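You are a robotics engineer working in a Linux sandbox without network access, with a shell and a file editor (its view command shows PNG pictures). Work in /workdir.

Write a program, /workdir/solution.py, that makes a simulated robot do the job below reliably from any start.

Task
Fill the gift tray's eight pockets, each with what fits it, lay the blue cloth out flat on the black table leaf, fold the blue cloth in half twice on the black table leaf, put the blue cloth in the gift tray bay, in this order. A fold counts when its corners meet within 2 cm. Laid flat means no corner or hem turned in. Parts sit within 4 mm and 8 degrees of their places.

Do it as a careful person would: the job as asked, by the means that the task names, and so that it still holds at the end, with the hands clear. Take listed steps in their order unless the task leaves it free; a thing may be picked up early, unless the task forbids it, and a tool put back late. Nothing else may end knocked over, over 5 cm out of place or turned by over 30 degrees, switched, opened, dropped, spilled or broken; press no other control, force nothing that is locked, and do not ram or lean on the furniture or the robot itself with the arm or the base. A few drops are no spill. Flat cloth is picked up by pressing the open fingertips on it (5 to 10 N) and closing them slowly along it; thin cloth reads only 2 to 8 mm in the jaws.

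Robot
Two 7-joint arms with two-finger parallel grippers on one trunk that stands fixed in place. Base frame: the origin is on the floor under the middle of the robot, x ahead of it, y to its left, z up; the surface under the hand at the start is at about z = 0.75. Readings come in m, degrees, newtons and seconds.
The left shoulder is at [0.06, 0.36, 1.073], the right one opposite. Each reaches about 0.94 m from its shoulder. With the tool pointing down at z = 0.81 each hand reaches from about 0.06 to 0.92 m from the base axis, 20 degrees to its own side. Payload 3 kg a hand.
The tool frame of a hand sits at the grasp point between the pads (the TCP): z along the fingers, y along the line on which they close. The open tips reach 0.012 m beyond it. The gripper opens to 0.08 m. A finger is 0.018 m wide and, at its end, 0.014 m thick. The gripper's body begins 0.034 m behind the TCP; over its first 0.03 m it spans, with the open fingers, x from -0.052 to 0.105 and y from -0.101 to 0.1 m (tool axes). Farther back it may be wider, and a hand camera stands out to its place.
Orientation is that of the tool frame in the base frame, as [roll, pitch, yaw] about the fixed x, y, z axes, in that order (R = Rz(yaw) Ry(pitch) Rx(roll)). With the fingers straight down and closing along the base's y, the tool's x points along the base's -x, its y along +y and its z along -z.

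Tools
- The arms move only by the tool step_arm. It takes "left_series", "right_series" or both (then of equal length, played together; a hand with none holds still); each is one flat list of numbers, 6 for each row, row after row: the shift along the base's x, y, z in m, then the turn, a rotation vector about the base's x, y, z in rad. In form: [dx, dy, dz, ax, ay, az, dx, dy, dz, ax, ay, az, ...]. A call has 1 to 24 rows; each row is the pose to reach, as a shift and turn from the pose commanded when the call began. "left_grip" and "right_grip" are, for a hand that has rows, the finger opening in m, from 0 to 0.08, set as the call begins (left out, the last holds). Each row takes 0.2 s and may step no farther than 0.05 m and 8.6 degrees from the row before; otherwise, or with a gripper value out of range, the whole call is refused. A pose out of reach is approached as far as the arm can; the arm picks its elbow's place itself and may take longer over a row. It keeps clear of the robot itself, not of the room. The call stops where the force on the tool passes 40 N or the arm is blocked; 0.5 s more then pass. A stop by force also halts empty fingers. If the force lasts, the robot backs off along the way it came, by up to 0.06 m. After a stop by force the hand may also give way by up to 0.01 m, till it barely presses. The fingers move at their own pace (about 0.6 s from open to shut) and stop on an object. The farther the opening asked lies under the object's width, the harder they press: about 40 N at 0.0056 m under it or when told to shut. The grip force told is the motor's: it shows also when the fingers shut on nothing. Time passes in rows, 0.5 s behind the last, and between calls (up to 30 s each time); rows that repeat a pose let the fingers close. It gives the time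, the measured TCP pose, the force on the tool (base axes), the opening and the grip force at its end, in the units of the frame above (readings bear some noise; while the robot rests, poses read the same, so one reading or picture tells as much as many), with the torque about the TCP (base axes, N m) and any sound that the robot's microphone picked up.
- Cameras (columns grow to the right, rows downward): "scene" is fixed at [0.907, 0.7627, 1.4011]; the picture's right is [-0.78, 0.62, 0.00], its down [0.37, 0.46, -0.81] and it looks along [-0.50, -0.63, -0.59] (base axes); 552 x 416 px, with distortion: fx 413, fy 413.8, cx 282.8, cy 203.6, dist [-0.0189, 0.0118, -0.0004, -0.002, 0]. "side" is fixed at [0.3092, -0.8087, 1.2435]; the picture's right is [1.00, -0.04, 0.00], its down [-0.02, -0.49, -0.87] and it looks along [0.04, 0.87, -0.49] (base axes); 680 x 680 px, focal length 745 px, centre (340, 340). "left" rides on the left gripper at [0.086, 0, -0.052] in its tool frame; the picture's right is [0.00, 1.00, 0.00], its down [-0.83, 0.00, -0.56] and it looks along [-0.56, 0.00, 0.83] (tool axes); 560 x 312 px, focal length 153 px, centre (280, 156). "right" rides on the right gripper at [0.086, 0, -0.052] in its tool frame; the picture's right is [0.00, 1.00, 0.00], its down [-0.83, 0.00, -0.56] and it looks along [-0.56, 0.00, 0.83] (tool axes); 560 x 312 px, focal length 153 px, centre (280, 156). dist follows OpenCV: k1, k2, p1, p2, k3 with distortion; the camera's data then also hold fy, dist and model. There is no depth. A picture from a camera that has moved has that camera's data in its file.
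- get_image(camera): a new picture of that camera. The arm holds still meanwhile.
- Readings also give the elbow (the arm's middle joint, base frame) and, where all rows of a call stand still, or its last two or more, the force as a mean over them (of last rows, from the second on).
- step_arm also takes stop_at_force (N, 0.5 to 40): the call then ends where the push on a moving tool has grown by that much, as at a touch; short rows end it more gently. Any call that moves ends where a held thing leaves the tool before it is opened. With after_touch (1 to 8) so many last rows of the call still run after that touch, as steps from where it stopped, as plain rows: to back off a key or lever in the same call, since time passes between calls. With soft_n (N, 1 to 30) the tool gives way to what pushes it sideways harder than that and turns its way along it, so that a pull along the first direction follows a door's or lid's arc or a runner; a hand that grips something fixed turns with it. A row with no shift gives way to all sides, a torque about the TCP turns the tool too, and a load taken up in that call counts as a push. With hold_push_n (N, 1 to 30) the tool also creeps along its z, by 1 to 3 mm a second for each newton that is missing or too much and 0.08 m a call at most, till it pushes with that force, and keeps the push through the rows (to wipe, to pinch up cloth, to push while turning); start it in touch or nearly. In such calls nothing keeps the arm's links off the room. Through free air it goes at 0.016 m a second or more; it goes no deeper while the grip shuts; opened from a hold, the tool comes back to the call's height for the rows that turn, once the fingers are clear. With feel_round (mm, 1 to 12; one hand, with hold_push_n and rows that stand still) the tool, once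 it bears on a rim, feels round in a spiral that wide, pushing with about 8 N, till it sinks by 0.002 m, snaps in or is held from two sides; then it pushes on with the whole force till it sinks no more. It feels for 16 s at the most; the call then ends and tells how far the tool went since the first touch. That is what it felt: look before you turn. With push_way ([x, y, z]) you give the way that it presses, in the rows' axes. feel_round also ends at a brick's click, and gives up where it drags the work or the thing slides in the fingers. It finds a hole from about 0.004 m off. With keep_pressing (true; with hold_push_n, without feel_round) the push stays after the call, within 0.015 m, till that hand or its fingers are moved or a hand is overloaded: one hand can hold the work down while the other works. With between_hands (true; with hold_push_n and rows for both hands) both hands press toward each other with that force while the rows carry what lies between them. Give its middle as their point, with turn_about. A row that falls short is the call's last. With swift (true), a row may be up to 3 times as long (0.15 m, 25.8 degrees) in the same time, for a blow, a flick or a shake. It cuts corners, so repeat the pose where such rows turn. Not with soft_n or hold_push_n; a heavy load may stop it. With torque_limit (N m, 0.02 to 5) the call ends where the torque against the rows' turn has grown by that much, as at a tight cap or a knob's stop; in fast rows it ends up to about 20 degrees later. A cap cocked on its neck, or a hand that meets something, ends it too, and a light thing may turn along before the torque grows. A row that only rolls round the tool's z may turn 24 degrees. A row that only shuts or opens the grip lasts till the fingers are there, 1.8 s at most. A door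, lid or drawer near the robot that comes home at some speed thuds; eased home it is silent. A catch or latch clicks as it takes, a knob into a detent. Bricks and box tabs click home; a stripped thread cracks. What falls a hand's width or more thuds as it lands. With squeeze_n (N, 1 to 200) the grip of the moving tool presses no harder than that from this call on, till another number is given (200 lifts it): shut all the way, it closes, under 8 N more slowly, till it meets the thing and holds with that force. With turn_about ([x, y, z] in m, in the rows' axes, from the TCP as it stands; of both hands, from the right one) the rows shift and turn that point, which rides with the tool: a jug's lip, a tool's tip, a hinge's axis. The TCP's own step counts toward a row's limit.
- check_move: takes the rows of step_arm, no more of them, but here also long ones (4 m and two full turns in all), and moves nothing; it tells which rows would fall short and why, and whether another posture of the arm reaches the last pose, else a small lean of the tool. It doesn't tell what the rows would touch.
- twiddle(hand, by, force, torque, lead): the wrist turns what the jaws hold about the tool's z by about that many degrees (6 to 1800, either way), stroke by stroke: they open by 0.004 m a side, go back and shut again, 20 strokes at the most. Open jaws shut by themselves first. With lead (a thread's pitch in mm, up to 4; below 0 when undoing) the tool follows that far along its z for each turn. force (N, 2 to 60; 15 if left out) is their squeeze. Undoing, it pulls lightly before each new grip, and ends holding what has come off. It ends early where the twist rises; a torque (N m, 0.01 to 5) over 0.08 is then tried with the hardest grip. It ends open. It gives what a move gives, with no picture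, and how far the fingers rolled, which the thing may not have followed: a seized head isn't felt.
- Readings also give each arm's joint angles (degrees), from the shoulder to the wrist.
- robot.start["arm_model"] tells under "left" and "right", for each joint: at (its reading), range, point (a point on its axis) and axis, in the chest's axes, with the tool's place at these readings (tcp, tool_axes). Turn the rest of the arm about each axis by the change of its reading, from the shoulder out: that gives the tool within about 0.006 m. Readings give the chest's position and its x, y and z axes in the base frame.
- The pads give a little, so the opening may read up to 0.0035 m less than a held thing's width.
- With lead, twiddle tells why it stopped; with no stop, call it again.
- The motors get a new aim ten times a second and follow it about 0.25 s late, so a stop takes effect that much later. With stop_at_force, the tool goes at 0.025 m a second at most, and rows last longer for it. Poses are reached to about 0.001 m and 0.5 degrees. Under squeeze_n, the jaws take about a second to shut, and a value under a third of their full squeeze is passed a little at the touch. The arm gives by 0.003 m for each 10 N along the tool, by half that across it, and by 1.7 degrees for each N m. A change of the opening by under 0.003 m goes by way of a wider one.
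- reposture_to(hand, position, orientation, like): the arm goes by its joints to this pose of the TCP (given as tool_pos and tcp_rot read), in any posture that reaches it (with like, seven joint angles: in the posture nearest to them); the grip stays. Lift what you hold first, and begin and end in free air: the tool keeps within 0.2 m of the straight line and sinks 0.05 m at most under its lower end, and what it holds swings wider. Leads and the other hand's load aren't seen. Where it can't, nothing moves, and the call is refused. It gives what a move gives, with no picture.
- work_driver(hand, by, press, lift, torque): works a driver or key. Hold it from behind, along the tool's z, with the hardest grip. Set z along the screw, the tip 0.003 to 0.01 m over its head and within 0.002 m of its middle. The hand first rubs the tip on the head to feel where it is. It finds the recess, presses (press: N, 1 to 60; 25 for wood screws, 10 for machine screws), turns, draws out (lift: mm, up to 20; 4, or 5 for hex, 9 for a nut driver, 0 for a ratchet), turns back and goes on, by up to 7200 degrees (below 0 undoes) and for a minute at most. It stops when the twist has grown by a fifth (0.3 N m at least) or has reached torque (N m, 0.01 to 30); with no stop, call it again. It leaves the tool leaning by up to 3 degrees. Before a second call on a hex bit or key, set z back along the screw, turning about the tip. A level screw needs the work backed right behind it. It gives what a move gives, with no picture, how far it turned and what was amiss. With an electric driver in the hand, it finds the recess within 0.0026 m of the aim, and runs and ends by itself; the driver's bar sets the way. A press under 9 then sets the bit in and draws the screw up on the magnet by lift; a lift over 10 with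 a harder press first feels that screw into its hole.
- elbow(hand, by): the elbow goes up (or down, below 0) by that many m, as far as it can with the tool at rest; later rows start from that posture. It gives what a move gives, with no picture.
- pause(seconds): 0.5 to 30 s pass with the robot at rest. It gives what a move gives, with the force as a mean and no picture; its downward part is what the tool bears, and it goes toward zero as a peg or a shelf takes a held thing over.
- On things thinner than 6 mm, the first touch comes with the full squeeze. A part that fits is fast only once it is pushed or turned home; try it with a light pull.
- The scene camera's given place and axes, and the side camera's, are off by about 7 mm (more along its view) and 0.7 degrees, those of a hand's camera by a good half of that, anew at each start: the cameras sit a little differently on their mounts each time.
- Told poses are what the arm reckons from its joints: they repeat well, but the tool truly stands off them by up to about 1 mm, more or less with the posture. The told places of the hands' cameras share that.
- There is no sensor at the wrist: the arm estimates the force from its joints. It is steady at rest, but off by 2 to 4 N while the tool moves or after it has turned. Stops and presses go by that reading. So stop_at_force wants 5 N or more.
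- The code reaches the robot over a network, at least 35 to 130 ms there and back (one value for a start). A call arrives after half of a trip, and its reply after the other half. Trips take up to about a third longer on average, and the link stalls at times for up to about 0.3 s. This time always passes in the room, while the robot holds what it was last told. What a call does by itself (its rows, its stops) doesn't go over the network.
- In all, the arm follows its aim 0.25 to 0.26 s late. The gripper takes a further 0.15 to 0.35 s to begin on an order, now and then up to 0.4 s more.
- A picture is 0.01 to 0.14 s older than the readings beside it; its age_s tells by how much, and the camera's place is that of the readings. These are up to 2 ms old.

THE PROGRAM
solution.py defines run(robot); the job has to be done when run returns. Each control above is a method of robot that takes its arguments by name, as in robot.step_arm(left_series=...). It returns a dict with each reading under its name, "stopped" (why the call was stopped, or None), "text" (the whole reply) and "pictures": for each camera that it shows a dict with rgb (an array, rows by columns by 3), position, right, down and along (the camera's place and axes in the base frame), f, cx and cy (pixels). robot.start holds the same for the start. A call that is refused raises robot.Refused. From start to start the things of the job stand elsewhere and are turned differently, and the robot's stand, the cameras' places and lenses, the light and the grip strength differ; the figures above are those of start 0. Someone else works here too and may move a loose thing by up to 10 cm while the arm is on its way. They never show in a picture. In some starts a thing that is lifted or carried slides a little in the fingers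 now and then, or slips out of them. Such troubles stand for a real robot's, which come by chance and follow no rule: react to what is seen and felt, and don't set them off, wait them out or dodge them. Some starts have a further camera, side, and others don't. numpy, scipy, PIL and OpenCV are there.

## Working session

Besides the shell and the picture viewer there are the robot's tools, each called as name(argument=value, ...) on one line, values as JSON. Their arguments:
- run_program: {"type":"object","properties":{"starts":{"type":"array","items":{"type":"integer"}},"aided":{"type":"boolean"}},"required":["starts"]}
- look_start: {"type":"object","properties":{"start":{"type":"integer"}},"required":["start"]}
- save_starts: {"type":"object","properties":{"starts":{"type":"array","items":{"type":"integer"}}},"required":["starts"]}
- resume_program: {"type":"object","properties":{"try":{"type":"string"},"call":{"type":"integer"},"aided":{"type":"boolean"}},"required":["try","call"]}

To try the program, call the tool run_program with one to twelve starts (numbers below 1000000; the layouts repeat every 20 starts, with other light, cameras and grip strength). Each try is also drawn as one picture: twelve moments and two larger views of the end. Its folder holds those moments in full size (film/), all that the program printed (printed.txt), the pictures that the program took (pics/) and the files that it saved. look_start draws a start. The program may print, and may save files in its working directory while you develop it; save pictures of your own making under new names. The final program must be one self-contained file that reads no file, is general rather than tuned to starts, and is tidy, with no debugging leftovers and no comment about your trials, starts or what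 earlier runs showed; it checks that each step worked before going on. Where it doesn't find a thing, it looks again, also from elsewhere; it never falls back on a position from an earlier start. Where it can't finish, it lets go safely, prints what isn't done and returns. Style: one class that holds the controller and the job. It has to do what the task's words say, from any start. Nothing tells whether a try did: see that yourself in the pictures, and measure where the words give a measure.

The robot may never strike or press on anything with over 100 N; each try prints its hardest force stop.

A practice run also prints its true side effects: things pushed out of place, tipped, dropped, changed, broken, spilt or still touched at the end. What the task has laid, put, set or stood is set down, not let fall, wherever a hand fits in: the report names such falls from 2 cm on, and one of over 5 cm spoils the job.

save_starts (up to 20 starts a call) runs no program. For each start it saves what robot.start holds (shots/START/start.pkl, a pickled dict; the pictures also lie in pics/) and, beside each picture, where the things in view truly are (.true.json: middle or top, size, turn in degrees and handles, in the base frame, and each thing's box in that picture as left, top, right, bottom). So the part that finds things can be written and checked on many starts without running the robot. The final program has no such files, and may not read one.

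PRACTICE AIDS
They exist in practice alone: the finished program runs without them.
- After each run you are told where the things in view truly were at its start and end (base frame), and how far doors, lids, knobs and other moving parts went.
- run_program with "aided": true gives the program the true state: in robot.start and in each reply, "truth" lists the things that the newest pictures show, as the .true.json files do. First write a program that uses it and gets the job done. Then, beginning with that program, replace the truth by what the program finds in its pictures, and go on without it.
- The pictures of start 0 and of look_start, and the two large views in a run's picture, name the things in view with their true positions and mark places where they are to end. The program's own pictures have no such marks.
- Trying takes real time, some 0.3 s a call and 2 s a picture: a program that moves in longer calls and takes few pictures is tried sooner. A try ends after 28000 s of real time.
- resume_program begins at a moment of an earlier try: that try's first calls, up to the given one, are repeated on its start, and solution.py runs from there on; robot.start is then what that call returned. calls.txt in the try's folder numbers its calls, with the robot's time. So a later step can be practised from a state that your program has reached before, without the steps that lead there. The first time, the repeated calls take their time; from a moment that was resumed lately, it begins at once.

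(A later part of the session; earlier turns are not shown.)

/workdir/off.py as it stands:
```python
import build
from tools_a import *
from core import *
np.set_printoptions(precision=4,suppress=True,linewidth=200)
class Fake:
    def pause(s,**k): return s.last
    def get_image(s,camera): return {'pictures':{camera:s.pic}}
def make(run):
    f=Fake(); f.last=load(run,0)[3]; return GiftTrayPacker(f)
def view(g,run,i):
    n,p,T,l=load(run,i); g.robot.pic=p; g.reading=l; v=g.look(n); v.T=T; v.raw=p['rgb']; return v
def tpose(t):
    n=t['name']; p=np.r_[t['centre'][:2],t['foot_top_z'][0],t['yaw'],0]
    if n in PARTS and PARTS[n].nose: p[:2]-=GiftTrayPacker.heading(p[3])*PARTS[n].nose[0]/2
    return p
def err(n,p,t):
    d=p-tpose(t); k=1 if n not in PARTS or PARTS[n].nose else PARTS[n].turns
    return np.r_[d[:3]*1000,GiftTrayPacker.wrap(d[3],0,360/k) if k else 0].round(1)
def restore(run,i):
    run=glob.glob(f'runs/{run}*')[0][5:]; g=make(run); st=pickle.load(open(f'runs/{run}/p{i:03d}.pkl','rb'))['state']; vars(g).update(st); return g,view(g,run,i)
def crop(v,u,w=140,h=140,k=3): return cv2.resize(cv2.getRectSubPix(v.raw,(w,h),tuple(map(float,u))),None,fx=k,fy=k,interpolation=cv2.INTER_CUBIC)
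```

```bash
cd /workdir && cat src/g_cloth_see.py src/z_run.py devlog.py cs.py sol_full.py
```

```text
    # ------------------------------------------------------------------ seeing the cloth

    def cloth_mask(self, view, spots, z=TABLE + 0.002):
        """The spots that the cloth covers on the leaf, as the view shows it."""
        blue = self.chart(view, view.rgb[..., 2] - view.rgb[..., 0], spots, z)
        sure = self.chart(view, self.likeness(view, CLOTH_COLOUR), spots, z) > 0.5
        tray = self.to_base(self.tray, self.box(*np.outer(TRAY / 2 + 0.002, (-1, 1)), (0, TRAY_RIM)))
        free = self.chart(view, self.shade(view, [tray]), spots, z) < 0.5
        sure &= free & (self.outside(spots, self.leaf, LEAF) < 0)
        if not sure.any():
            return sure
        blobs, count = ndimage.label(ndimage.binary_opening(free & (blue > 0.45 * np.median(blue[sure])), iterations=2))
        largest = np.bincount(blobs[sure], minlength=count + 2)[1:].argmax() + 1
        return ndimage.binary_fill_holes(blobs == largest)

    def trace(self, mask, spots):
        """The shape in a map of 1 mm cells: its area, middle, outline (anticlockwise) and tips, and the rectangle
        round it: centre, size (the shorter side first) and yaw (of the shorter side)."""
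        contour = max(cv2.findContours(mask.astype(np.uint8), cv2.RETR_EXTERNAL, cv2.CHAIN_APPROX_NONE)[0], key=len)
        ring = ndimage.gaussian_filter1d(spots[contour[:, 0, 1], contour[:, 0, 0]], 1, axis=0, mode="wrap")
        outline = self.along(ring, 0.001)[0]
        centre, size, yaw = cv2.minAreaRect((outline * 1000).astype(np.float32))
        return Record(mask=mask, spots=spots, area=mask.sum() * 1e-6, middle=spots[mask].mean(0), outline=outline,
                      tips=self.tips(outline), centre=np.array(centre) / 1000, size=np.sort(size) / 1000,
                      yaw=yaw + 90 * (size[0] > size[1]))

    def tips(self, outline):
        """The points of an outline that may be corners, each with how blunt and crooked it is."""
        ahead, behind = np.roll(outline, -14, 0) - outline, np.roll(outline, 14, 0) - outline
        angles = (self.bearing(behind.T) - self.bearing(ahead.T)) % 360
        tips = []
        for index in np.flatnonzero((angles < 135) & (angles == ndimage.minimum_filter1d(angles, 29, mode="wrap"))):
            arms = [outline.take(index + way * np.arange(5, 27), 0, mode="wrap") for way in (1, -1)]
            lines = [np.polyfit(np.arange(len(arm)), arm, 1) for arm in arms]
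            ways = [slope / np.linalg.norm(slope) for slope, _ in lines]
            angle = (self.bearing(ways[1]) - self.bearing(ways[0])) % 360
            if 25 < angle < 135:
                place = lines[0][1] + ways[0] * np.linalg.solve(np.c_[ways[0], -ways[1]], lines[1][1] - lines[0][1])[0]
                blunt = np.linalg.norm(outline - place, axis=1).min()
                crooked = sum(np.std(arm @ [-way[1], way[0]]) for arm, way in zip(arms, ways))
                inward = self.bearing(ways[0] + ways[1])
                radius = blunt / (1 / np.sin(np.radians(angle / 2)) - 1)
                faults = (angle - 92) / 10, (78 - angle) / 20, (radius - 0.007) / 0.003, (crooked - 0.0005) / 0.0004
                tips.append(Record(index=index, place=place + max(0, blunt - 0.002) * self.heading(inward), angle=angle,
                                   inward=inward, doubt=np.maximum(faults, 0).sum()))
        for outward in (-120, -60, 60, 120):
            index = (outline @ self.heading(outward)).argmax()
            if all(np.linalg.norm(tip.place - outline[index]) > 0.03 for tip in tips):
                tips.append(Record(index=index, place=outline[index], angle=135, inward=outward + 180, doubt=6))
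        return tips

    def find_tip(self, tip, view):
        """The same tip as it lies now in a close view, or None."""
        spots = self.grid(tip.place, (0.2, 0.2), 0.001)
        mask = self.cloth_mask(view, spots)
        tips = [found for found in (self.trace(mask, spots).tips if mask.sum() > 500 else [])
                if np.linalg.norm(found.place - tip.place) < 0.05 and abs(self.wrap(found.inward - tip.inward)) < 50]
        return min(tips, key=lambda found: np.linalg.norm(found.place - tip.place), default=None)

    @staticmethod
    def fills(cloth, least, most, share):
        """Whether the cloth's shape is a rectangle of a size between these two."""
        return bool((cloth.size > least).all() and (cloth.size < most).all() and cloth.area > share * cloth.size.prod())

    def is_flat(self, cloth):
        corners = [tip for tip in cloth.tips if tip.doubt < 3 and np.linalg.norm(tip.place - cloth.centre) > 0.66 * CLOTH]
        return len(corners) == 4 and cloth.area > 0.94 * CLOTH ** 2 and self.fills(cloth, CLOTH - 0.009, CLOTH + 0.016, 0.92)

    def is_strip(self, cloth):
        return self.fills(cloth, (CLOTH / 2 - 0.01, CLOTH - 0.01), (CLOTH / 2 + 0.01, CLOTH + 0.014), 0.9)

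    def is_square(self, cloth):
        return self.fills(cloth, CLOTH / 2 - 0.012, CLOTH / 2 + 0.014, 0.87)

    def see_cloth(self):
        """Looks down on the cloth, searching the leaf for it if need be, and returns its shape."""
        self.make_room("right")
        places = [self.cloth_at] + [self.leaf + [0, y] for y in (0, 0.3, -0.3)]
        for _ in range(7):
            if not places:
                break
            place = places.pop(0)
            self.travel({"right": self.lookout("right", place, 0.32)}, grip=0.08, rest=1)
            spots = self.grid((self.leaf[0], place[1]), (0.5, 0.8), 0.001)
            mask = self.cloth_mask(self.look("right"), spots)
            if mask.sum() > 4000:
                cloth = self.trace(mask, spots)
                self.cloth_at = cloth.middle
                if np.linalg.norm(cloth.middle - place) < 0.06:
                    return cloth
                places.insert(0, cloth.middle)
        raise RuntimeError("the blue cloth was not found")

    def choose_spot(self):
        """The spot on the leaf for the work on the cloth: before the robot, and clear of the tray."""
        corners = self.to_base(self.tray, self.box(*np.outer(TRAY / 2, (-1, 1)), (0,)))
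        self.spot = self.cloth_at = np.array([self.leaf[0] - 0.02, max(0, corners[:, 1].max() + CLOTH / 2 + 0.04)])

    def run(self):
        self.find_leaf_and_tray()
        self.calibrate_right()
        self.fill_pockets()
        self.choose_spot()


def run(robot):
    GiftTrayPacker(robot).run()
import pickle, time, numpy as np, functools, traceback
import core
from core import *
np.set_printoptions(precision=4,suppress=True,linewidth=200)
LOG=None
def log(*a):
    global LOG
    LOG=LOG or open('log.txt','w'); print(*a,file=LOG,flush=True)
def short(x):
    if isinstance(x,Record): return f'v{x.n}' if hasattr(x,'rgb') else 'cloth' if hasattr(x,'outline') else '{'+', '.join(f'{k}={short(v)}' for k,v in vars(x).items())+'}'
    if isinstance(x,np.ndarray): return str(np.round(x,4).tolist()) if x.size<13 else f'arr{x.shape}'
    if isinstance(x,(list,tuple)): return '('+', '.join(map(short,x[:8]))+')'
    if isinstance(x,dict): return '{'+', '.join(f'{k}:{short(v)}' for k,v in x.items())+'}'
    if isinstance(x,(float,np.floating)): return f'{x:.4g}'
    return str(x)
class Spy:
    def __init__(s,r): s.r=r; s.n=0; s.calls=0; s.last={}; s.T={t['name']:t for t in r.start.get('truth',[])}; s.g=None; s.Refused=r.Refused; s.start=r.start
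    def __getattr__(s,k):
        f=getattr(s.r,k)
        def call(**a):
            r=f(**a); s.calls+=1
            if k=='get_image':
                s.T.update({t['name']:t for t in r.get('truth',[])})
                pickle.dump({**r,'last':s.last,'state':s.g and {k:v for k,v in vars(s.g).items() if k in('mount','leaf','tray','packed','pose','spot')}},open(f'p{s.n:03d}.pkl','wb')); s.n+=1
            elif 'left_tool_pos' in r:
                s.last={k:v for k,v in r.items() if k not in('truth','text','pictures')}
                hs=[h for h in HANDS if h+'_series' in a or a.get('hand')==h]
                log('      .',s.calls,r['clock'],*[f"{h[0]} {r[h+'_tool_pos']} F{r[h+'_force']} g{r[h+'_finger_gap']}" for h in hs],{k:v for k,v in a.items() if 'series' not in k} or '',('STOP '+str(r['stopped'])) if r['stopped'] else '',{k:v for k,v in r.items() if not k.startswith(('left','right','chest')) and k not in('text','truth','pictures','clock','stopped')} or '')
            return r
        return call
QUIET='wrap heading bearing axes tool_turn to_base to_own at_height box shoulder hand_pose strain measured gap move send go travel settle in_reach lookout park make_room look camera project shade likeness bare grid chart outside contrast body nose solids along part_outline tray_outline find_edges fit near_bottle seat holding_pose grip_strain clutter grips carried run unit'.split()
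def make(robot,quiet=()):
    spy=Spy(robot); g=GiftTrayPacker(spy); spy.g=g; g.depth=0
    look=g.look
    def lk(h): v=look(h); v.n=spy.n-1; return v
    g.look=lk
    def wrapf(k,f):
        def w(*a,**kw):
            g.depth+=1
            try: r=f(*a,**kw)
            finally: g.depth-=1
            if not(k=='spot_part' and r[1]<0.3): log(' '*g.depth+k,short(a),'->',short(r),f'@{spy.calls}')
            return r
        return w
    for k in dir(GiftTrayPacker):
        if k[0]!='_' and k not in QUIET and k not in quiet: setattr(g,k,wrapf(k,getattr(g,k)))
    return g
def resume(robot,run,**k):
    import glob
    g=make(robot,quiet=CQ); f=sorted(glob.glob(f'/workdir/runs/{run}*/p[0-9]*.pkl'))[-1]; d=pickle.load(open(f,'rb')); st=d['state']
    for key in('mount','leaf','tray'): setattr(g,key,st[key])
    g.packed=set(PARTS); g.cloth_at=g.leaf.copy()
    for h in HANDS:
        p,R=g.measured(h); y,l,_=Rotation.from_matrix(R.as_matrix()*[-1,1,-1]).as_euler('ZYX',degrees=True); g.pose[h]=g.hand_pose(h,p,y,l)
    return watch(g)
CQ='stay level tips trace cloth_mask has_cloth abreast fills corner_pose lift'.split()
def watch(g):
    see=g.see_cloth
    def sc(label=''):
        c=see(); t=g.robot.T.get('blue cloth')
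        if t:
            q=np.array(t['own_corners']); c.Q=q[:,:2]; I=lambda a:str((np.array(a)*1e3).round().astype(int).tolist()).replace(' ','')
            kind='FLAT' if GiftTrayPacker.is_flat(g,c) else 'STRIP' if GiftTrayPacker.is_strip(g,c) else 'SQUARE' if GiftTrayPacker.is_square(g,c) else '?'
            D=np.linalg.norm(q[:,None]-q,axis=2); sides=D[range(4),[1,2,3,0]]
            if D.max()<.05: o=q-q.mean(0); x=['s',I(o[:,0]),'t',I(o[:,1]),'z',I(q[:,2]-.75),'MAX',I(D.max())]
            elif np.sort(sides)[1]<.03 and c.size[1]>.22:
                y=g.wrap(c.yaw,45,180); o=g.to_own(np.r_[c.centre,.75,y,0],q); x=['s',I(o[:,0]),'t',I(o[:,1]),'z',I(o[:,2])]
            else: x=[I(sides),*[f"{np.linalg.norm(c.Q-p.place,axis=1).argmin() if np.linalg.norm(c.Q-p.place,axis=1).min()<.012 else '-'}:{p.doubt:.1f}" for p in c.tips if p.doubt<5]]
            log('SEE',g.robot.n-1,label+kind,f'@{g.robot.calls}',t['lies_open'],round(c.area/.0625,2),I(c.size),round(c.area/c.size.prod(),2),f"z{(t['top_z']-.75)*1e3:.0f}",*x)
        return c
    g.see_cloth=sc
    ch=g.choose_hem
    def choose(c,last):
        l,r,w=ch(c,last); N=lambda p:np.linalg.norm(c.Q-p.place,axis=1).argmin() if np.linalg.norm(c.Q-p.place,axis=1).min()<.012 else '-'
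        if hasattr(c,'Q'): log('NOTE hem',N(l),N(r),w)
        return l,r,w
    g.choose_hem=choose
    for k in 'pinch take_hem carry find_tip'.split():
        def w(*a,f=getattr(g,k),k=k,**kw):
            r=f(*a,**kw)
            if not r and not(k=='carry' and a[0].span==.24): log('NOTE no',k,f'@{g.robot.calls}',[g.gap(h) for h in HANDS],(g.reading['stopped'] or '')[:80])
            return r
        setattr(g,k,w)
    return g
import sys
from cv import *
d=sorted(glob.glob('runs/*'))[-1] if sys.argv[1]=='l' else glob.glob(f'runs/{sys.argv[1]}*')[0]
ims=[]; L=open(d+'/log.txt').read().split('\n')
S=[l for l in L if l.startswith(('SEE','NOTE snap'))]; S=eval('S['+sys.argv[2]+']') if len(sys.argv)>2 else S
for l in L:
    if l in S and l[0]=='S':
        print(l[4:]); i=int(l.split()[1]); g,v=restore(d[5:],i); k=.6 if v.T['blue cloth']['lies_open']<.3 else 1
        ims.append(cv2.resize(draw(g,v,' '.join(l.split()[1:3]),(.3*k,.36*k),.0013*k),(277,231)))
    elif l in S:
        print(l[5:]); i=int(l.split()[2]); n,p,T,_=load(d[5:],i); c=np.array(T['blue cloth']['centre']); u=project(p,c)
        k=p['f']/((c-p['position'])@p['along'])*.3
        im=cv2.resize(cv2.getRectSubPix(p['rgb'],(int(k*1.2),int(k)),tuple(map(float,u))) if n in('scene','side') else p['rgb'][:,93:467],(277,231),interpolation=cv2.INTER_CUBIC)
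        cv2.putText(im,' '.join(l.split()[2:4]),(2,12),0,.45,(255,255,0),1); ims.append(im)
    elif l.startswith(('NOTE','Trace','  File','Runtime','Refused')) and not l.startswith('NOTE snap') or 'Error' in l: print(l[:200])
if ims: grid(ims,min(6,len(ims)))
import sys; sys.path.insert(0,'/workdir')
from exp import *
def run(robot):
    t=time.time(); g=watch(make(robot,CQ))
    try:
        g.run(); log('NOTE packed',len(g.packed),g.robot.calls)
        c=g.fold()
        if c:
            B=g.to_base(g.tray,[0,BAY_Y,0])[:2]; g.nyaw=g.wrap(g.tray[3],0,90)
            if not g.move_folded(c,B,g.nyaw,TRAY_FLOOR): g.put_back()
            g.travel({'right':g.lookout('right',B,.22)}); snap(g,'bay','right')
    except Exception: log(traceback.format_exc()); print('EXC')
    print(len(g.packed),round(time.time()-t),g.robot.calls)
```

```bash
cd /workdir && cat src/a_head.py src/b_geom.py src/c_move.py
```

```text
"""Packs the gift tray: eight parts into their pockets, then the cloth, folded twice, into the bay.

A hand's pose is (x, y, z, yaw, lean) in m and degrees. At yaw 0 and lean 0 the fingers point
down, close along y, and the hand's camera is on the robot's side; lean turns the hand about the
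line on which the fingers close. A thing's pose is (x, y, z of its foot, yaw, pitch).
"""
from itertools import permutations, product
from types import SimpleNamespace as Record

import cv2
import numpy as np
from scipy import ndimage
from scipy.optimize import least_squares
from scipy.spatial.transform import Rotation

HANDS = ("left", "right")
SIDE = {"left": 1, "right": -1}
TABLE = 0.75
TIP = 0.012                   # the fingertips reach this far beyond the TCP
TRAVEL = TABLE + 0.1          # TCP height at which a held part clears all that lies on the leaf
HOVER = np.array([0, 0, 0.04, 0, 0])
GRIP_DEPTH = 0.008            # how far the fingertips reach down a part's sides
LEANS = (0, 8, -8, 16, 24)
LEAF = np.array([0.32, 1.28])
CLOTH = 0.25                  # the side of the square cloth
HEM_INSET, EDGE_INSET = 0.013, 0.023   # from a corner to its pinch: along the held hem, and across it
TOUCH = TABLE + TIP + 0.002   # TCP height at which the fingertips touch flat cloth
SKIM = 0.02                   # room under the fingertips for cloth that is drawn along
ONE_PLY, TWO_PLIES = 0.0007, 0.0022    # the least that a pleat of cloth reads in the jaws
STAND = 0.17                  # x of the front of the robot's stand

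# The tray in its own frame: the bay lies toward +y, the foam insert toward -y.
TRAY = np.array([0.186, 0.284])
TRAY_FLOOR, FOAM_TOP, TRAY_RIM = 0.0036, 0.013, 0.016
FOAM_X, FOAM_Y = 0.09, (-0.139, -0.021)
BAY, BAY_Y = np.array([0.176, 0.158]), 0.0585

# The parts in packing order, which keeps the fingers clear of those already packed.
# body: the coloured block or pot that is gripped; edge: its rounding; nose: what stands out from its +x end;
# turns: in how many ways it fits its pocket (0: round); jaws: the hand's yaws in the tray's frame
# that leave room for the fingers; colour: ranges of hue, saturation, and brightness over the leaf's.
PARTS = {
    "mini driver": Record(body=(0.050, 0.016, 0.016), edge=0.0025, nose=(0.034, 0.003), turns=2,
                          pocket=(-0.042, -0.037), jaws=(0,), colour=((-10, 11), (0.38, 1), (1.2, 2.2))),
    "lens brush": Record(body=(0.046, 0.020, 0.018), edge=0.003, nose=(0.022, 0.015), turns=2,
                         pocket=(0.051, -0.037), jaws=(0,), colour=((40, 66), (0.35, 1), (1.8, 2.8))),
    "hook box": Record(body=(0.040, 0.028, 0.018), edge=0.0002, nose=None, turns=2,
                       pocket=(-0.064, -0.116), jaws=(0, 90), colour=((-60, -5), (0.08, 0.45), (1.6, 3))),
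    "wax cube": Record(body=(0.024, 0.024, 0.022), edge=0.0015, nose=None, turns=4,
                       pocket=(-0.018, -0.116), jaws=(0,), colour=((88, 138), (0.25, 1), (1.1, 2))),
    "screw vial": Record(body=(0.022, 0.022, 0.026), edge=0.001, nose=None, turns=0,
                         pocket=(0.068, -0.121), jaws=(0, 90), colour=((0, 360), (0, 0.2), (1.7, 2.4))),
    "pad pot": Record(body=(0.031, 0.031, 0.020), edge=0.001, nose=None, turns=0,
                      pocket=(0.024, -0.115), jaws=(0,), colour=((20, 39), (0.35, 1), (2.3, 3.3))),
    "gel pot": Record(body=(0.040, 0.040, 0.022), edge=0.001, nose=None, turns=0,
                      pocket=(0.062, -0.079), jaws=(90,), colour=((243, 298), (0.15, 1), (1.3, 2.2))),
    "cleaner bottle": Record(body=(0.066, 0.026, 0.026), edge=0.003, nose=(0.030, 0.02), turns=2,
                             pocket=(-0.036, -0.075), jaws=(0,), colour=((148, 184), (0.22, 1), (1.3, 2.2))),
}
CLOTH_COLOUR = ((190, 226), (0.16, 0.8), (1.2, 2))
TRAY_COLOUR = ((195, 230), (0.2, 1), (0.6, 1))
FOAM_COLOUR = ((0, 360), (0, 0.28), (1.9, 2.8))


class GiftTrayPacker:
    """Drives both arms, reads the hands' cameras and does the job."""

    def __init__(self, robot):
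        self.robot = robot
        self.reading = robot.pause(seconds=0.5)
        self.ordered = {hand: self.measured(hand) for hand in HANDS}
        self.pose = {hand: np.r_[self.ordered[hand][0], 0, 0] for hand in HANDS}
        self.mount = {hand: np.zeros(6) for hand in HANDS}
        self.leaf = None
        self.tray = None
        self.cloth_at = None
        self.seen = {}
        self.failed = []
        self.moved = []
        self.packed = set()

    # ------------------------------------------------------------------ geometry

    @staticmethod
    def wrap(angle, about=0.0, period=360.0):
        return (angle - about + period / 2) % period - period / 2 + about

    @staticmethod
    def heading(yaw):
        return np.array([np.cos(np.radians(yaw)), np.sin(np.radians(yaw))])

    @staticmethod
    def bearing(vector):
        return np.degrees(np.arctan2(vector[1], vector[0]))

    @staticmethod
    def axes(pose):
        """The rotation matrix of a thing's pose."""
        (cy, cp), (sy, sp) = np.cos(np.radians(pose[3:5])), np.sin(np.radians(pose[3:5]))
        return np.array([[cy * cp, -sy, cy * sp], [sy * cp, cy, sy * sp], [-sp, 0, cp]])

    def tool_turn(self, pose):
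        return Rotation.from_matrix(self.axes(pose) * [-1, 1, -1])

    def to_base(self, pose, points):
        return np.asarray(points) @ self.axes(pose).T + pose[:3]

    def to_own(self, pose, points):
        return (np.asarray(points) - pose[:3]) @ self.axes(pose)

    @staticmethod
    def at_height(pose, z):
        return np.r_[pose[:2], z, pose[3:]]

    @staticmethod
    def box(xs, ys, zs):
        return np.array(list(product(xs, ys, zs)))

    @staticmethod
    def shoulder(hand):
        return np.array([0.06, 0.36 * SIDE[hand], 1.073])

    def hand_pose(self, hand, point, yaw, lean=0.0):
        """The pose with its yaw brought into the range of the wrist."""
        outward = self.bearing(np.asarray(point[:2]) - self.shoulder(hand)[:2])
        return np.r_[point, self.wrap(yaw, outward - 45 * SIDE[hand]), lean]

    def strain(self, hand, pose):
        """0 where the arm is at ease, growing toward 1 at the end of its reach or wrist turn."""
        way = pose[:3] - self.shoulder(hand)
        own = way @ self.axes(pose)
        wrist = np.hypot(np.hypot(*own[:2]) - 0.088, own[2] + 0.207)
        twist = abs(pose[3] - self.bearing(way) + 45 * SIDE[hand])
        return max(0, (0.235 - wrist) / 0.045, (wrist - 0.66) / 0.035, (twist + abs(pose[4]) - 140) / 22)

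    # ------------------------------------------------------------------ motion

    def measured(self, hand):
        return (np.array(self.reading[hand + "_tool_pos"]),
                Rotation.from_euler("xyz", self.reading[hand + "_tcp_rot"], degrees=True))

    def gap(self, hand):
        return self.reading[hand + "_finger_gap"]

    def move(self, ways, step=0.045, grip=None, rest=0, **options):
        """Takes each hand through its list of poses, all together. Tells whether they arrived."""
        for _ in range(12):
            rows = {hand: [self.pose[hand]] for hand in ways}
            for goals in zip(*ways.values()):
                spans = [goal - rows[hand][-1] for hand, goal in zip(ways, goals)]
                count = max(max(np.linalg.norm(s[:3]) / step, np.linalg.norm(s[3:]) / 7, 1) for s in spans)
                for hand, goal in zip(ways, goals):
                    rows[hand] += list(np.linspace(rows[hand][-1], goal, int(np.ceil(count - 1e-6)) + 1)[1:])
            rows, rest = {hand: poses[1:] + poses[-1:] * rest for hand, poses in rows.items()}, 0
            if not self.send({hand: poses[:24] for hand, poses in rows.items()}, grip, options):
                return False
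            ways = {hand: poses[24:] for hand, poses in rows.items()}
            if not any(ways.values()):
                misses = np.array([self.pose[hand] - poses[-1] for hand, poses in rows.items()])
                return bool((np.abs(misses) < (0.006, 0.006, 0.1 if "hold_push_n" in options else 0.006, 4, 4)).all())
        return False

    def send(self, rows, grip, options):
        """One call of step_arm; keeps track of the pose that the robot counts the next rows from."""
        call, ends = dict(options), {}
        for hand, poses in rows.items():
            place, turn = self.ordered[hand]
            shifts = [np.r_[p[:3] - place, (self.tool_turn(p) * turn.inv()).as_rotvec()] for p in poses]
            call[hand + "_series"] = np.ravel(shifts).tolist()
            ends[hand] = np.array(poses[-1])
            if grip is not None:
                call[hand + "_grip"] = float(grip)
        self.reading = self.robot.step_arm(**call)
        stopped = bool(self.reading["stopped"])
        for hand, end in ends.items():
            place, turn = self.measured(hand)
            if (self.tool_turn(end) * turn.inv()).magnitude() > 0.025:
                yaw, lean, _ = Rotation.from_matrix(turn.as_matrix() * [-1, 1, -1]).as_euler("ZYX", degrees=True)
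                end[3:] = self.wrap(yaw, end[3]), lean
            if stopped or "hold_push_n" in options or np.linalg.norm(place - end[:3]) > 0.003:
                end[:3] = place
            self.pose[hand], self.ordered[hand] = end, (end[:3].copy(), self.tool_turn(end))
        return not stopped

    def go(self, hand, *poses, **options):
        return self.move({hand: poses or [self.pose[hand]]}, **options)

    def travel(self, goals, **options):
        """Up, across around the shoulder, and down to each hand's goal."""
        ways = {}
        for hand, goal in goals.items():
            start, end = (self.at_height(p, max(p[2], TRAVEL)) for p in (self.pose[hand], goal))
            middle = (start + end) / 2
            if np.linalg.norm(end[:2] - start[:2]) > 0.15:
                middle[:2] = self.in_reach(hand, middle[:2])
            ways[hand] = [start, middle, end, goal]
        return self.move(ways, **options)

    def lower(self, hand, goal, **options):
        """Goes down to the goal; an arm that is cramped near its shoulder swings its elbow aside for it."""
        if self.go(hand, goal, **options):
            return True
        if self.reading["stopped"]:
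            return False
        self.reading = self.robot.elbow(hand=hand, by=-0.08)
        return self.go(hand, goal, **options)

    def settle(self, hand, goal):
        """Goes to the pose and takes out what error the joints tell."""
        if not self.lower(hand, goal, step=0.015, rest=1):
            return False
        for _ in range(3):
            place, turn = self.measured(hand)
            error = np.r_[goal[:2] - place[:2], 0, (self.tool_turn(goal) * turn.inv()).as_rotvec(degrees=True)[2], 0]
            if np.linalg.norm(error[:2]) < 0.0004 and abs(error[3]) < 0.25:
                break
            self.go(hand, self.pose[hand] + 0.6 * np.clip(error, -1, 1), step=0.015)
        return True

    def in_reach(self, hand, spot):
        way = spot - self.shoulder(hand)[:2]
        return spot + way * (np.clip(np.linalg.norm(way), 0.32, 0.74) / np.linalg.norm(way) - 1)

    def lookout(self, hand, spot, height, yaw=0.0):
        """A pose from which the camera sees the spot on the table from about that height."""
        point = self.in_reach(hand, np.asarray(spot[:2]) + 0.063 * self.heading(yaw))
        return self.hand_pose(hand, np.r_[point, TABLE + height - 0.078], yaw, 20)

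    def park(self, hand):
        """Puts the hand aside, with its elbow up."""
        goal = np.array([0.38, 0.58 * SIDE[hand], TABLE + 0.28, 0, 0])
        if np.abs(self.pose[hand] - goal).max() > 0.01:
            self.travel({hand: goal})
        if abs(self.reading[hand + "_joint angles"][2]) > 55:
            self.reading = self.robot.elbow(hand=hand, by=0.3)

    def make_room(self, hand):
        self.park("left" if hand == "right" else "right")
```

```bash
cd /workdir && python3 cs.py 041_start20; cat cv.py
```

```text
NOTE packed 7 401
115 ? @403 0.35 0.36 [154,229] 0.64 z53 [114,118,188,103] 2:0.3 -:2.6 3:0.1 0:0.0
NOTE hem 3 2 1
117 ? @431 0.87 0.87 [235,253] 0.92 z16 [243,228,242,193] 1:0.2 2:3.0 -:0.8 0:0.0
NOTE hem 0 1 -1
NOTE no pinch @434 [0.0339, 0.08] 
NOTE no take_hem @434 [0.0339, 0.08] 
118 ? @438 0.87 0.87 [238,251] 0.92 z16 [243,228,242,193] 1:0.0 2:3.5 -:0.8 0:0.0
NOTE hem 0 1 -1
NOTE no pinch @441 [0.0339, 0.08] 
NOTE no take_hem @441 [0.0339, 0.08] 
119 ? @445 0.87 0.88 [238,251] 0.92 z16 [243,228,242,193] 1:0.0 2:3.2 -:0.7 0:0.0
NOTE hem 0 1 -1
NOTE no pinch @448 [0.0339, 0.08] 
NOTE no take_hem @448 [0.0339, 0.08] 
120 ? @452 0.87 0.87 [236,253] 0.92 z16 [243,228,242,193] 1:0.0 2:2.9 -:0.8 0:0.0
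NOTE hem 0 1 -1
NOTE no pinch @455 [0.0339, 0.08] 
NOTE no take_hem @455 [0.0339, 0.08] 
121 ? @459 0.87 0.87 [235,253] 0.92 z16 [243,228,242,193] 1:0.0 2:2.9 -:0.9 0:0.0
NOTE hem 0 1 -1
NOTE no pinch @462 [0.0339, 0.08] 
NOTE no take_hem @462 [0.0339, 0.08] 
122 ? @466 0.87 0.87 [235,253] 0.92 z16 [243,228,242,193] 1:0.2 2:3.1 -:0.8 0:0.0
NOTE hem 0 1 -1
NOTE no pinch @469 [0.0339, 0.08] 
NOTE no take_hem @469 [0.0339, 0.08] 
123 ? @473 0.87 0.87 [236,253] 0.92 z16 [243,228,242,193] 1:0.1 2:3.2 -:1.0 0:0.4
NOTE hem 0 1 -1
NOTE no pinch @476 [0.0339, 0.08] 
NOTE no take_hem @476 [0.0339, 0.08] 
124 ? @480 0.87 0.87 [235,253] 0.92 z16 [243,228,242,193] 1:0.1 2:3.5 -:0.8 0:0.0
NOTE hem 0 1 -1
NOTE no pinch @483 [0.0339, 0.08] 
NOTE no take_hem @483 [0.0339, 0.08] 
125 ? @487 0.87 0.87 [236,253] 0.92 z16 [243,228,242,193] 1:0.0 2:3.2 -:1.0 0:0.0
NOTE hem 0 1 -1
NOTE no pinch @490 [0.0339, 0.08] 
NOTE no take_hem @490 [0.0339, 0.08] 
126 ? @494 0.87 0.87 [236,253] 0.91 z16 [243,228,242,193] 1:0.1 2:2.8 -:0.8 0:0.2
NOTE hem 0 1 -1
NOTE no pinch @497 [0.0339, 0.08] 
NOTE no take_hem @497 [0.0339, 0.08] 
127 ? @501 0.87 0.87 [236,253] 0.92 z16 [243,228,242,193] 1:0.1 2:3.2 -:0.9 0:0.0
NOTE hem 0 1 -1
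NOTE no pinch @504 [0.0339, 0.08] 
NOTE no take_hem @504 [0.0339, 0.08] 
from off import *
def draw(g,v,label,size=(.3,.36),cell=.0013,c=None):
    t=v.T['blue cloth']; sp=g.grid(t['centre'][:2],size,cell)
    px=g.project(v,np.dstack([sp,np.full(sp.shape[:2],.752)])).astype(np.float32); im=cv2.remap(v.raw,px,None,cv2.INTER_CUBIC)
    P=lambda p: tuple(((np.array(p[:2])-sp[0,0])/cell).round().astype(int)[::-1].tolist())
    for k,q in enumerate(t['own_corners']): q=P(q); cv2.circle(im,q,1,(255,0,0),-1); cv2.putText(im,str(k),(q[0]+3,q[1]+4),0,.4,(255,60,60),1)
    if c:
        for tip in c.tips: cv2.circle(im,P(tip.place),4,(0,255,0),1)
    cv2.putText(im,f"{label} {t['lies_open']} z{(t['top_z']-.75)*1000:.0f}",(2,12),0,.45,(255,255,0),1); return im
```

View /workdir/tmp/a.png

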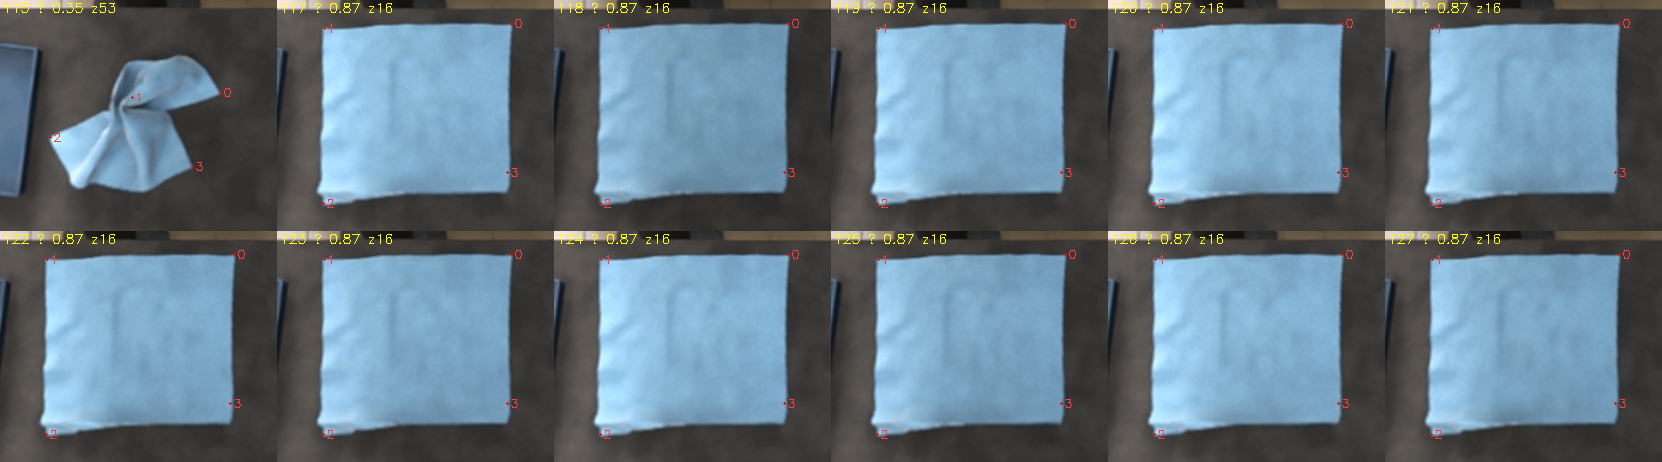

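```bash
cd /workdir && python3 cs.py 041_start37; cp tmp/a.png tmp/a1.png; python3 cs.py 041_start41; cp tmp/a.png tmp/a2.png; python3 cs.py 041_start46; cp tmp/a.png tmp/a3.png; python3 -c "
import cv2,numpy as np
cv2.imwrite('tmp/a.png',np.vstack([cv2.imread(f'tmp/a{i}.png') for i in (1,2,3)]))"
```

```text
NOTE packed 8 240
67 ? @242 0.35 0.35 [160,213] 0.64 z55 [106,106,191,106] 2:0.0 3:0.0 0:0.0 -:3.9
NOTE hem 3 2 1
NOTE no pinch @260 [0.0018, 0.034] 
NOTE no take_hem @260 [0.0018, 0.034] 
70 ? @275 0.42 0.42 [125,302] 0.69 z50 [180,158,133,113] 1:0.1 -:2.9 -:0.4
NOTE hem - - 1
71 ? @282 0.43 0.42 [122,300] 0.72 z36 [178,157,141,120] 1:0.2 -:2.5 -:2.1
NOTE hem - 1 -1
74 ? @311 0.32 0.31 [102,268] 0.72 z41 [171,163,136,91] 1:1.0 -:4.8 -:4.7 -:3.2 -:2.7
NOTE hem - 1 -1
75 ? @318 0.33 0.32 [106,267] 0.71 z39 [172,166,139,94] 1:1.0 -:3.0 -:3.2
NOTE hem - 1 -1
77 ? @346 0.48 0.48 [195,233] 0.67 z40 [211,194,175,50] 1:4.4 -:4.4 2:0.0 -:1.1 -:3.9
NOTE hem - 2 1
NOTE no pinch @356 [0.034, 0.0796] 
NOTE no take_hem @356 [0.034, 0.0796] 
78 ? @359 0.49 0.49 [194,238] 0.67 z41 [211,194,169,51] 1:4.8 -:4.3 2:0.0 -:2.3 -:2.8
NOTE hem - 2 1
NOTE no pinch @364 [0.034, 0.0796] 
NOTE no take_hem @364 [0.034, 0.0796] 
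79 ? @367 0.49 0.49 [194,239] 0.67 z41 [211,194,169,51] 1:4.4 -:4.1 2:0.0 -:2.3 -:3.5
NOTE hem - 2 1
NOTE no carry @388 [0.002, 0.0018] stopped in row 5 (left hand): the arm was blocked (arm near the other arm); the 
81 ? @400 0.6 0.6 [215,262] 0.67 z31 [152,152,221,153] -:0.4 -:2.3 0:0.2
NOTE hem - - 1
NOTE no carry @417 [0.0023, 0.0023] stopped in row 9 (left hand): the force on the tool changed by as much as was as
NOTE no carry @421 [0.0023, 0.0023] stopped in row 5 (left hand): the arm was blocked (arm near the other arm); the 
83 ? @433 0.39 0.38 [128,293] 0.63 z26 [165,134,200,95] 2:2.3 -:4.6 0:0.6 -:2.8
NOTE hem - 2 -1
85 ? @460 0.47 0.45 [158,306] 0.59 z27 [142,167,177,186] 2:2.6 -:5.0 -:3.7
NOTE hem - 2 -1
86 ? @467 0.51 0.5 [212,248] 0.59 z27 [151,166,190,189] 2:1.9
NOTE hem - 2 -1
NOTE packed 8 440
95 ? @443 0.26 0.27 [124,198] 0.68 z49 [99,61,102,114] 2:3.4 -:5.0 0:0.0 -:1.3
NOTE hem 0 2 -1
NOTE no pinch @454 [0.034, 0.0794] 
NOTE no take_hem @454 [0.034, 0.0794] 
96 ? @459 0.27 0.28 [131,199] 0.66 z50 [106,65,104,120] 2:3.1 -:0.8 0:0.0 -:1.9
NOTE hem 0 - 1
NOTE no pinch @469 [0.034, 0.0794] 
NOTE no take_hem @469 [0.034, 0.0794] 
97 ? @473 0.28 0.28 [131,197] 0.68 z50 [109,67,105,124] 2:3.3 -:1.9 0:0.0 -:2.3
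NOTE hem 0 2 -1
100 ? @504 0.43 0.42 [144,274] 0.67 z35 [154,143,167,165] 2:1.9 -:3.7
NOTE hem - 2 1
NOTE no pinch @515 [0.034, 0.0799] 
NOTE no take_hem @515 [0.034, 0.0799] 
102 ? @522 0.45 0.44 [144,280] 0.69 z34 [154,145,168,164] 2:1.7
NOTE hem - 2 -1
105 ? @552 0.45 0.44 [145,282] 0.67 z40 [150,145,183,160] 2:2.8
NOTE hem - 2 -1
106 ? @561 0.45 0.45 [148,280] 0.68 z37 [155,144,184,163] 2:1.8
NOTE hem - 2 -1
108 ? @589 0.44 0.42 [130,293] 0.7 z32 [158,158,162,180] 0:3.4
NOTE hem 0 2 -1
111 ? @619 0.39 0.39 [130,257] 0.73 z36 [148,142,147,165] 2:2.4 0:1.6 -:3.8
NOTE hem 0 2 -1
NOTE no carry @639 [0.0019, 0.003] 
114 ? @655 0.18 0.22 [135,141] 0.71 z42 [52,70,29,107] -:2.5 -:4.4 -:4.6 -:4.4
NOTE hem - - 1
NOTE no find_tip @665 [0.0022, 0.0797] 
NOTE no take_hem @665 [0.0022, 0.0797] 
117 ? @680 0.23 0.23 [117,162] 0.75 z51 [124,105,112,158] 0:1.8 -:4.4 -:2.2
NOTE hem - 0 -1
NOTE no find_tip @690 [0.0035, 0.0799] 
NOTE no take_hem @690 [0.0035, 0.0799] 
120 ? @707 0.28 0.29 [148,165] 0.73 z37 [145,159,140,153] 0:2.8 2:3.2
NOTE hem 2 0 1
NOTE no find_tip @716 [0.0019, 0.0799] 
NOTE no take_hem @716 [0.0019, 0.0799] 
NOTE packed 7 258
75 ? @262 0.31 0.31 [147,189] 0.7 z56 [119,53,157,101] -:0.1 3:0.0 0:0.0
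NOTE hem 3 - 1
NOTE no find_tip @272 [0.002, 0.0795] 
NOTE no take_hem @272 [0.002, 0.0795] 
78 ? @288 0.65 0.64 [174,328] 0.71 z32 [161,185,148,173] 1:0.0 -:2.5 3:0.6
NOTE hem - 1 1
NOTE no carry @305 [0.0003, 0.0017] 
NOTE no take_hem @305 [0.0003, 0.0017] 
80 ? @317 0.51 0.5 [170,285] 0.65 z34 [126,200,120,197] 1:2.3 -:3.5 3:0.0
NOTE hem - 1 1
NOTE no pinch @328 [0.034, 0.0795] 
NOTE no take_hem @328 [0.034, 0.0795] 
81 ? @331 0.52 0.51 [176,279] 0.65 z33 [125,196,126,199] 1:2.0 -:2.6 3:0.0
NOTE hem - 1 1
NOTE no pinch @342 [0.034, 0.0795] 
NOTE no take_hem @342 [0.034, 0.0795] 
82 ? @345 0.52 0.52 [177,278] 0.66 z33 [125,196,125,198] 1:2.5 -:2.8 3:0.0
NOTE hem - 1 1
NOTE no pinch @356 [0.0343, 0.0795] 
NOTE no take_hem @356 [0.0343, 0.0795] 
83 ? @359 0.53 0.53 [177,279] 0.66 z33 [125,210,113,196] 1:2.5 -:3.9 3:0.0
NOTE hem 3 - 1
NOTE no find_tip @370 [0.0017, 0.0795] 
NOTE no take_hem @370 [0.0017, 0.0795] 
86 ? @387 0.6 0.6 [173,319] 0.68 z27 [139,159,155,181] 1:0.6 -:0.2 -:3.0
NOTE hem - - -1
87 ? @394 0.61 0.6 [173,321] 0.68 z26 [136,157,166,192] 1:1.0 -:5.0
NOTE hem - 1 -1
90 ? @424 0.59 0.59 [180,285] 0.72 z25 [184,172,188,145] 1:1.5 -:2.4 -:1.6
NOTE hem - 1 -1
91 ? @431 0.59 0.6 [179,291] 0.72 z24 [190,170,191,146] 1:1.0 -:1.4 -:2.9
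NOTE hem - 1 -1
94 ? @460 0.59 0.58 [179,301] 0.68 z27 [203,173,202,131] 1:1.6 -:1.7 -:2.4
NOTE hem - - 1
NOTE no carry @477 [0.002, 0.002] stopped in row 8 (left hand): the force on the tool changed by as much as was as
96 ? @487 0.84 0.84 [224,251] 0.93 z21 [244,169,210,221] 1:1.3 -:0.8 -:3.4 0:0.0
NOTE hem 0 1 -1
```

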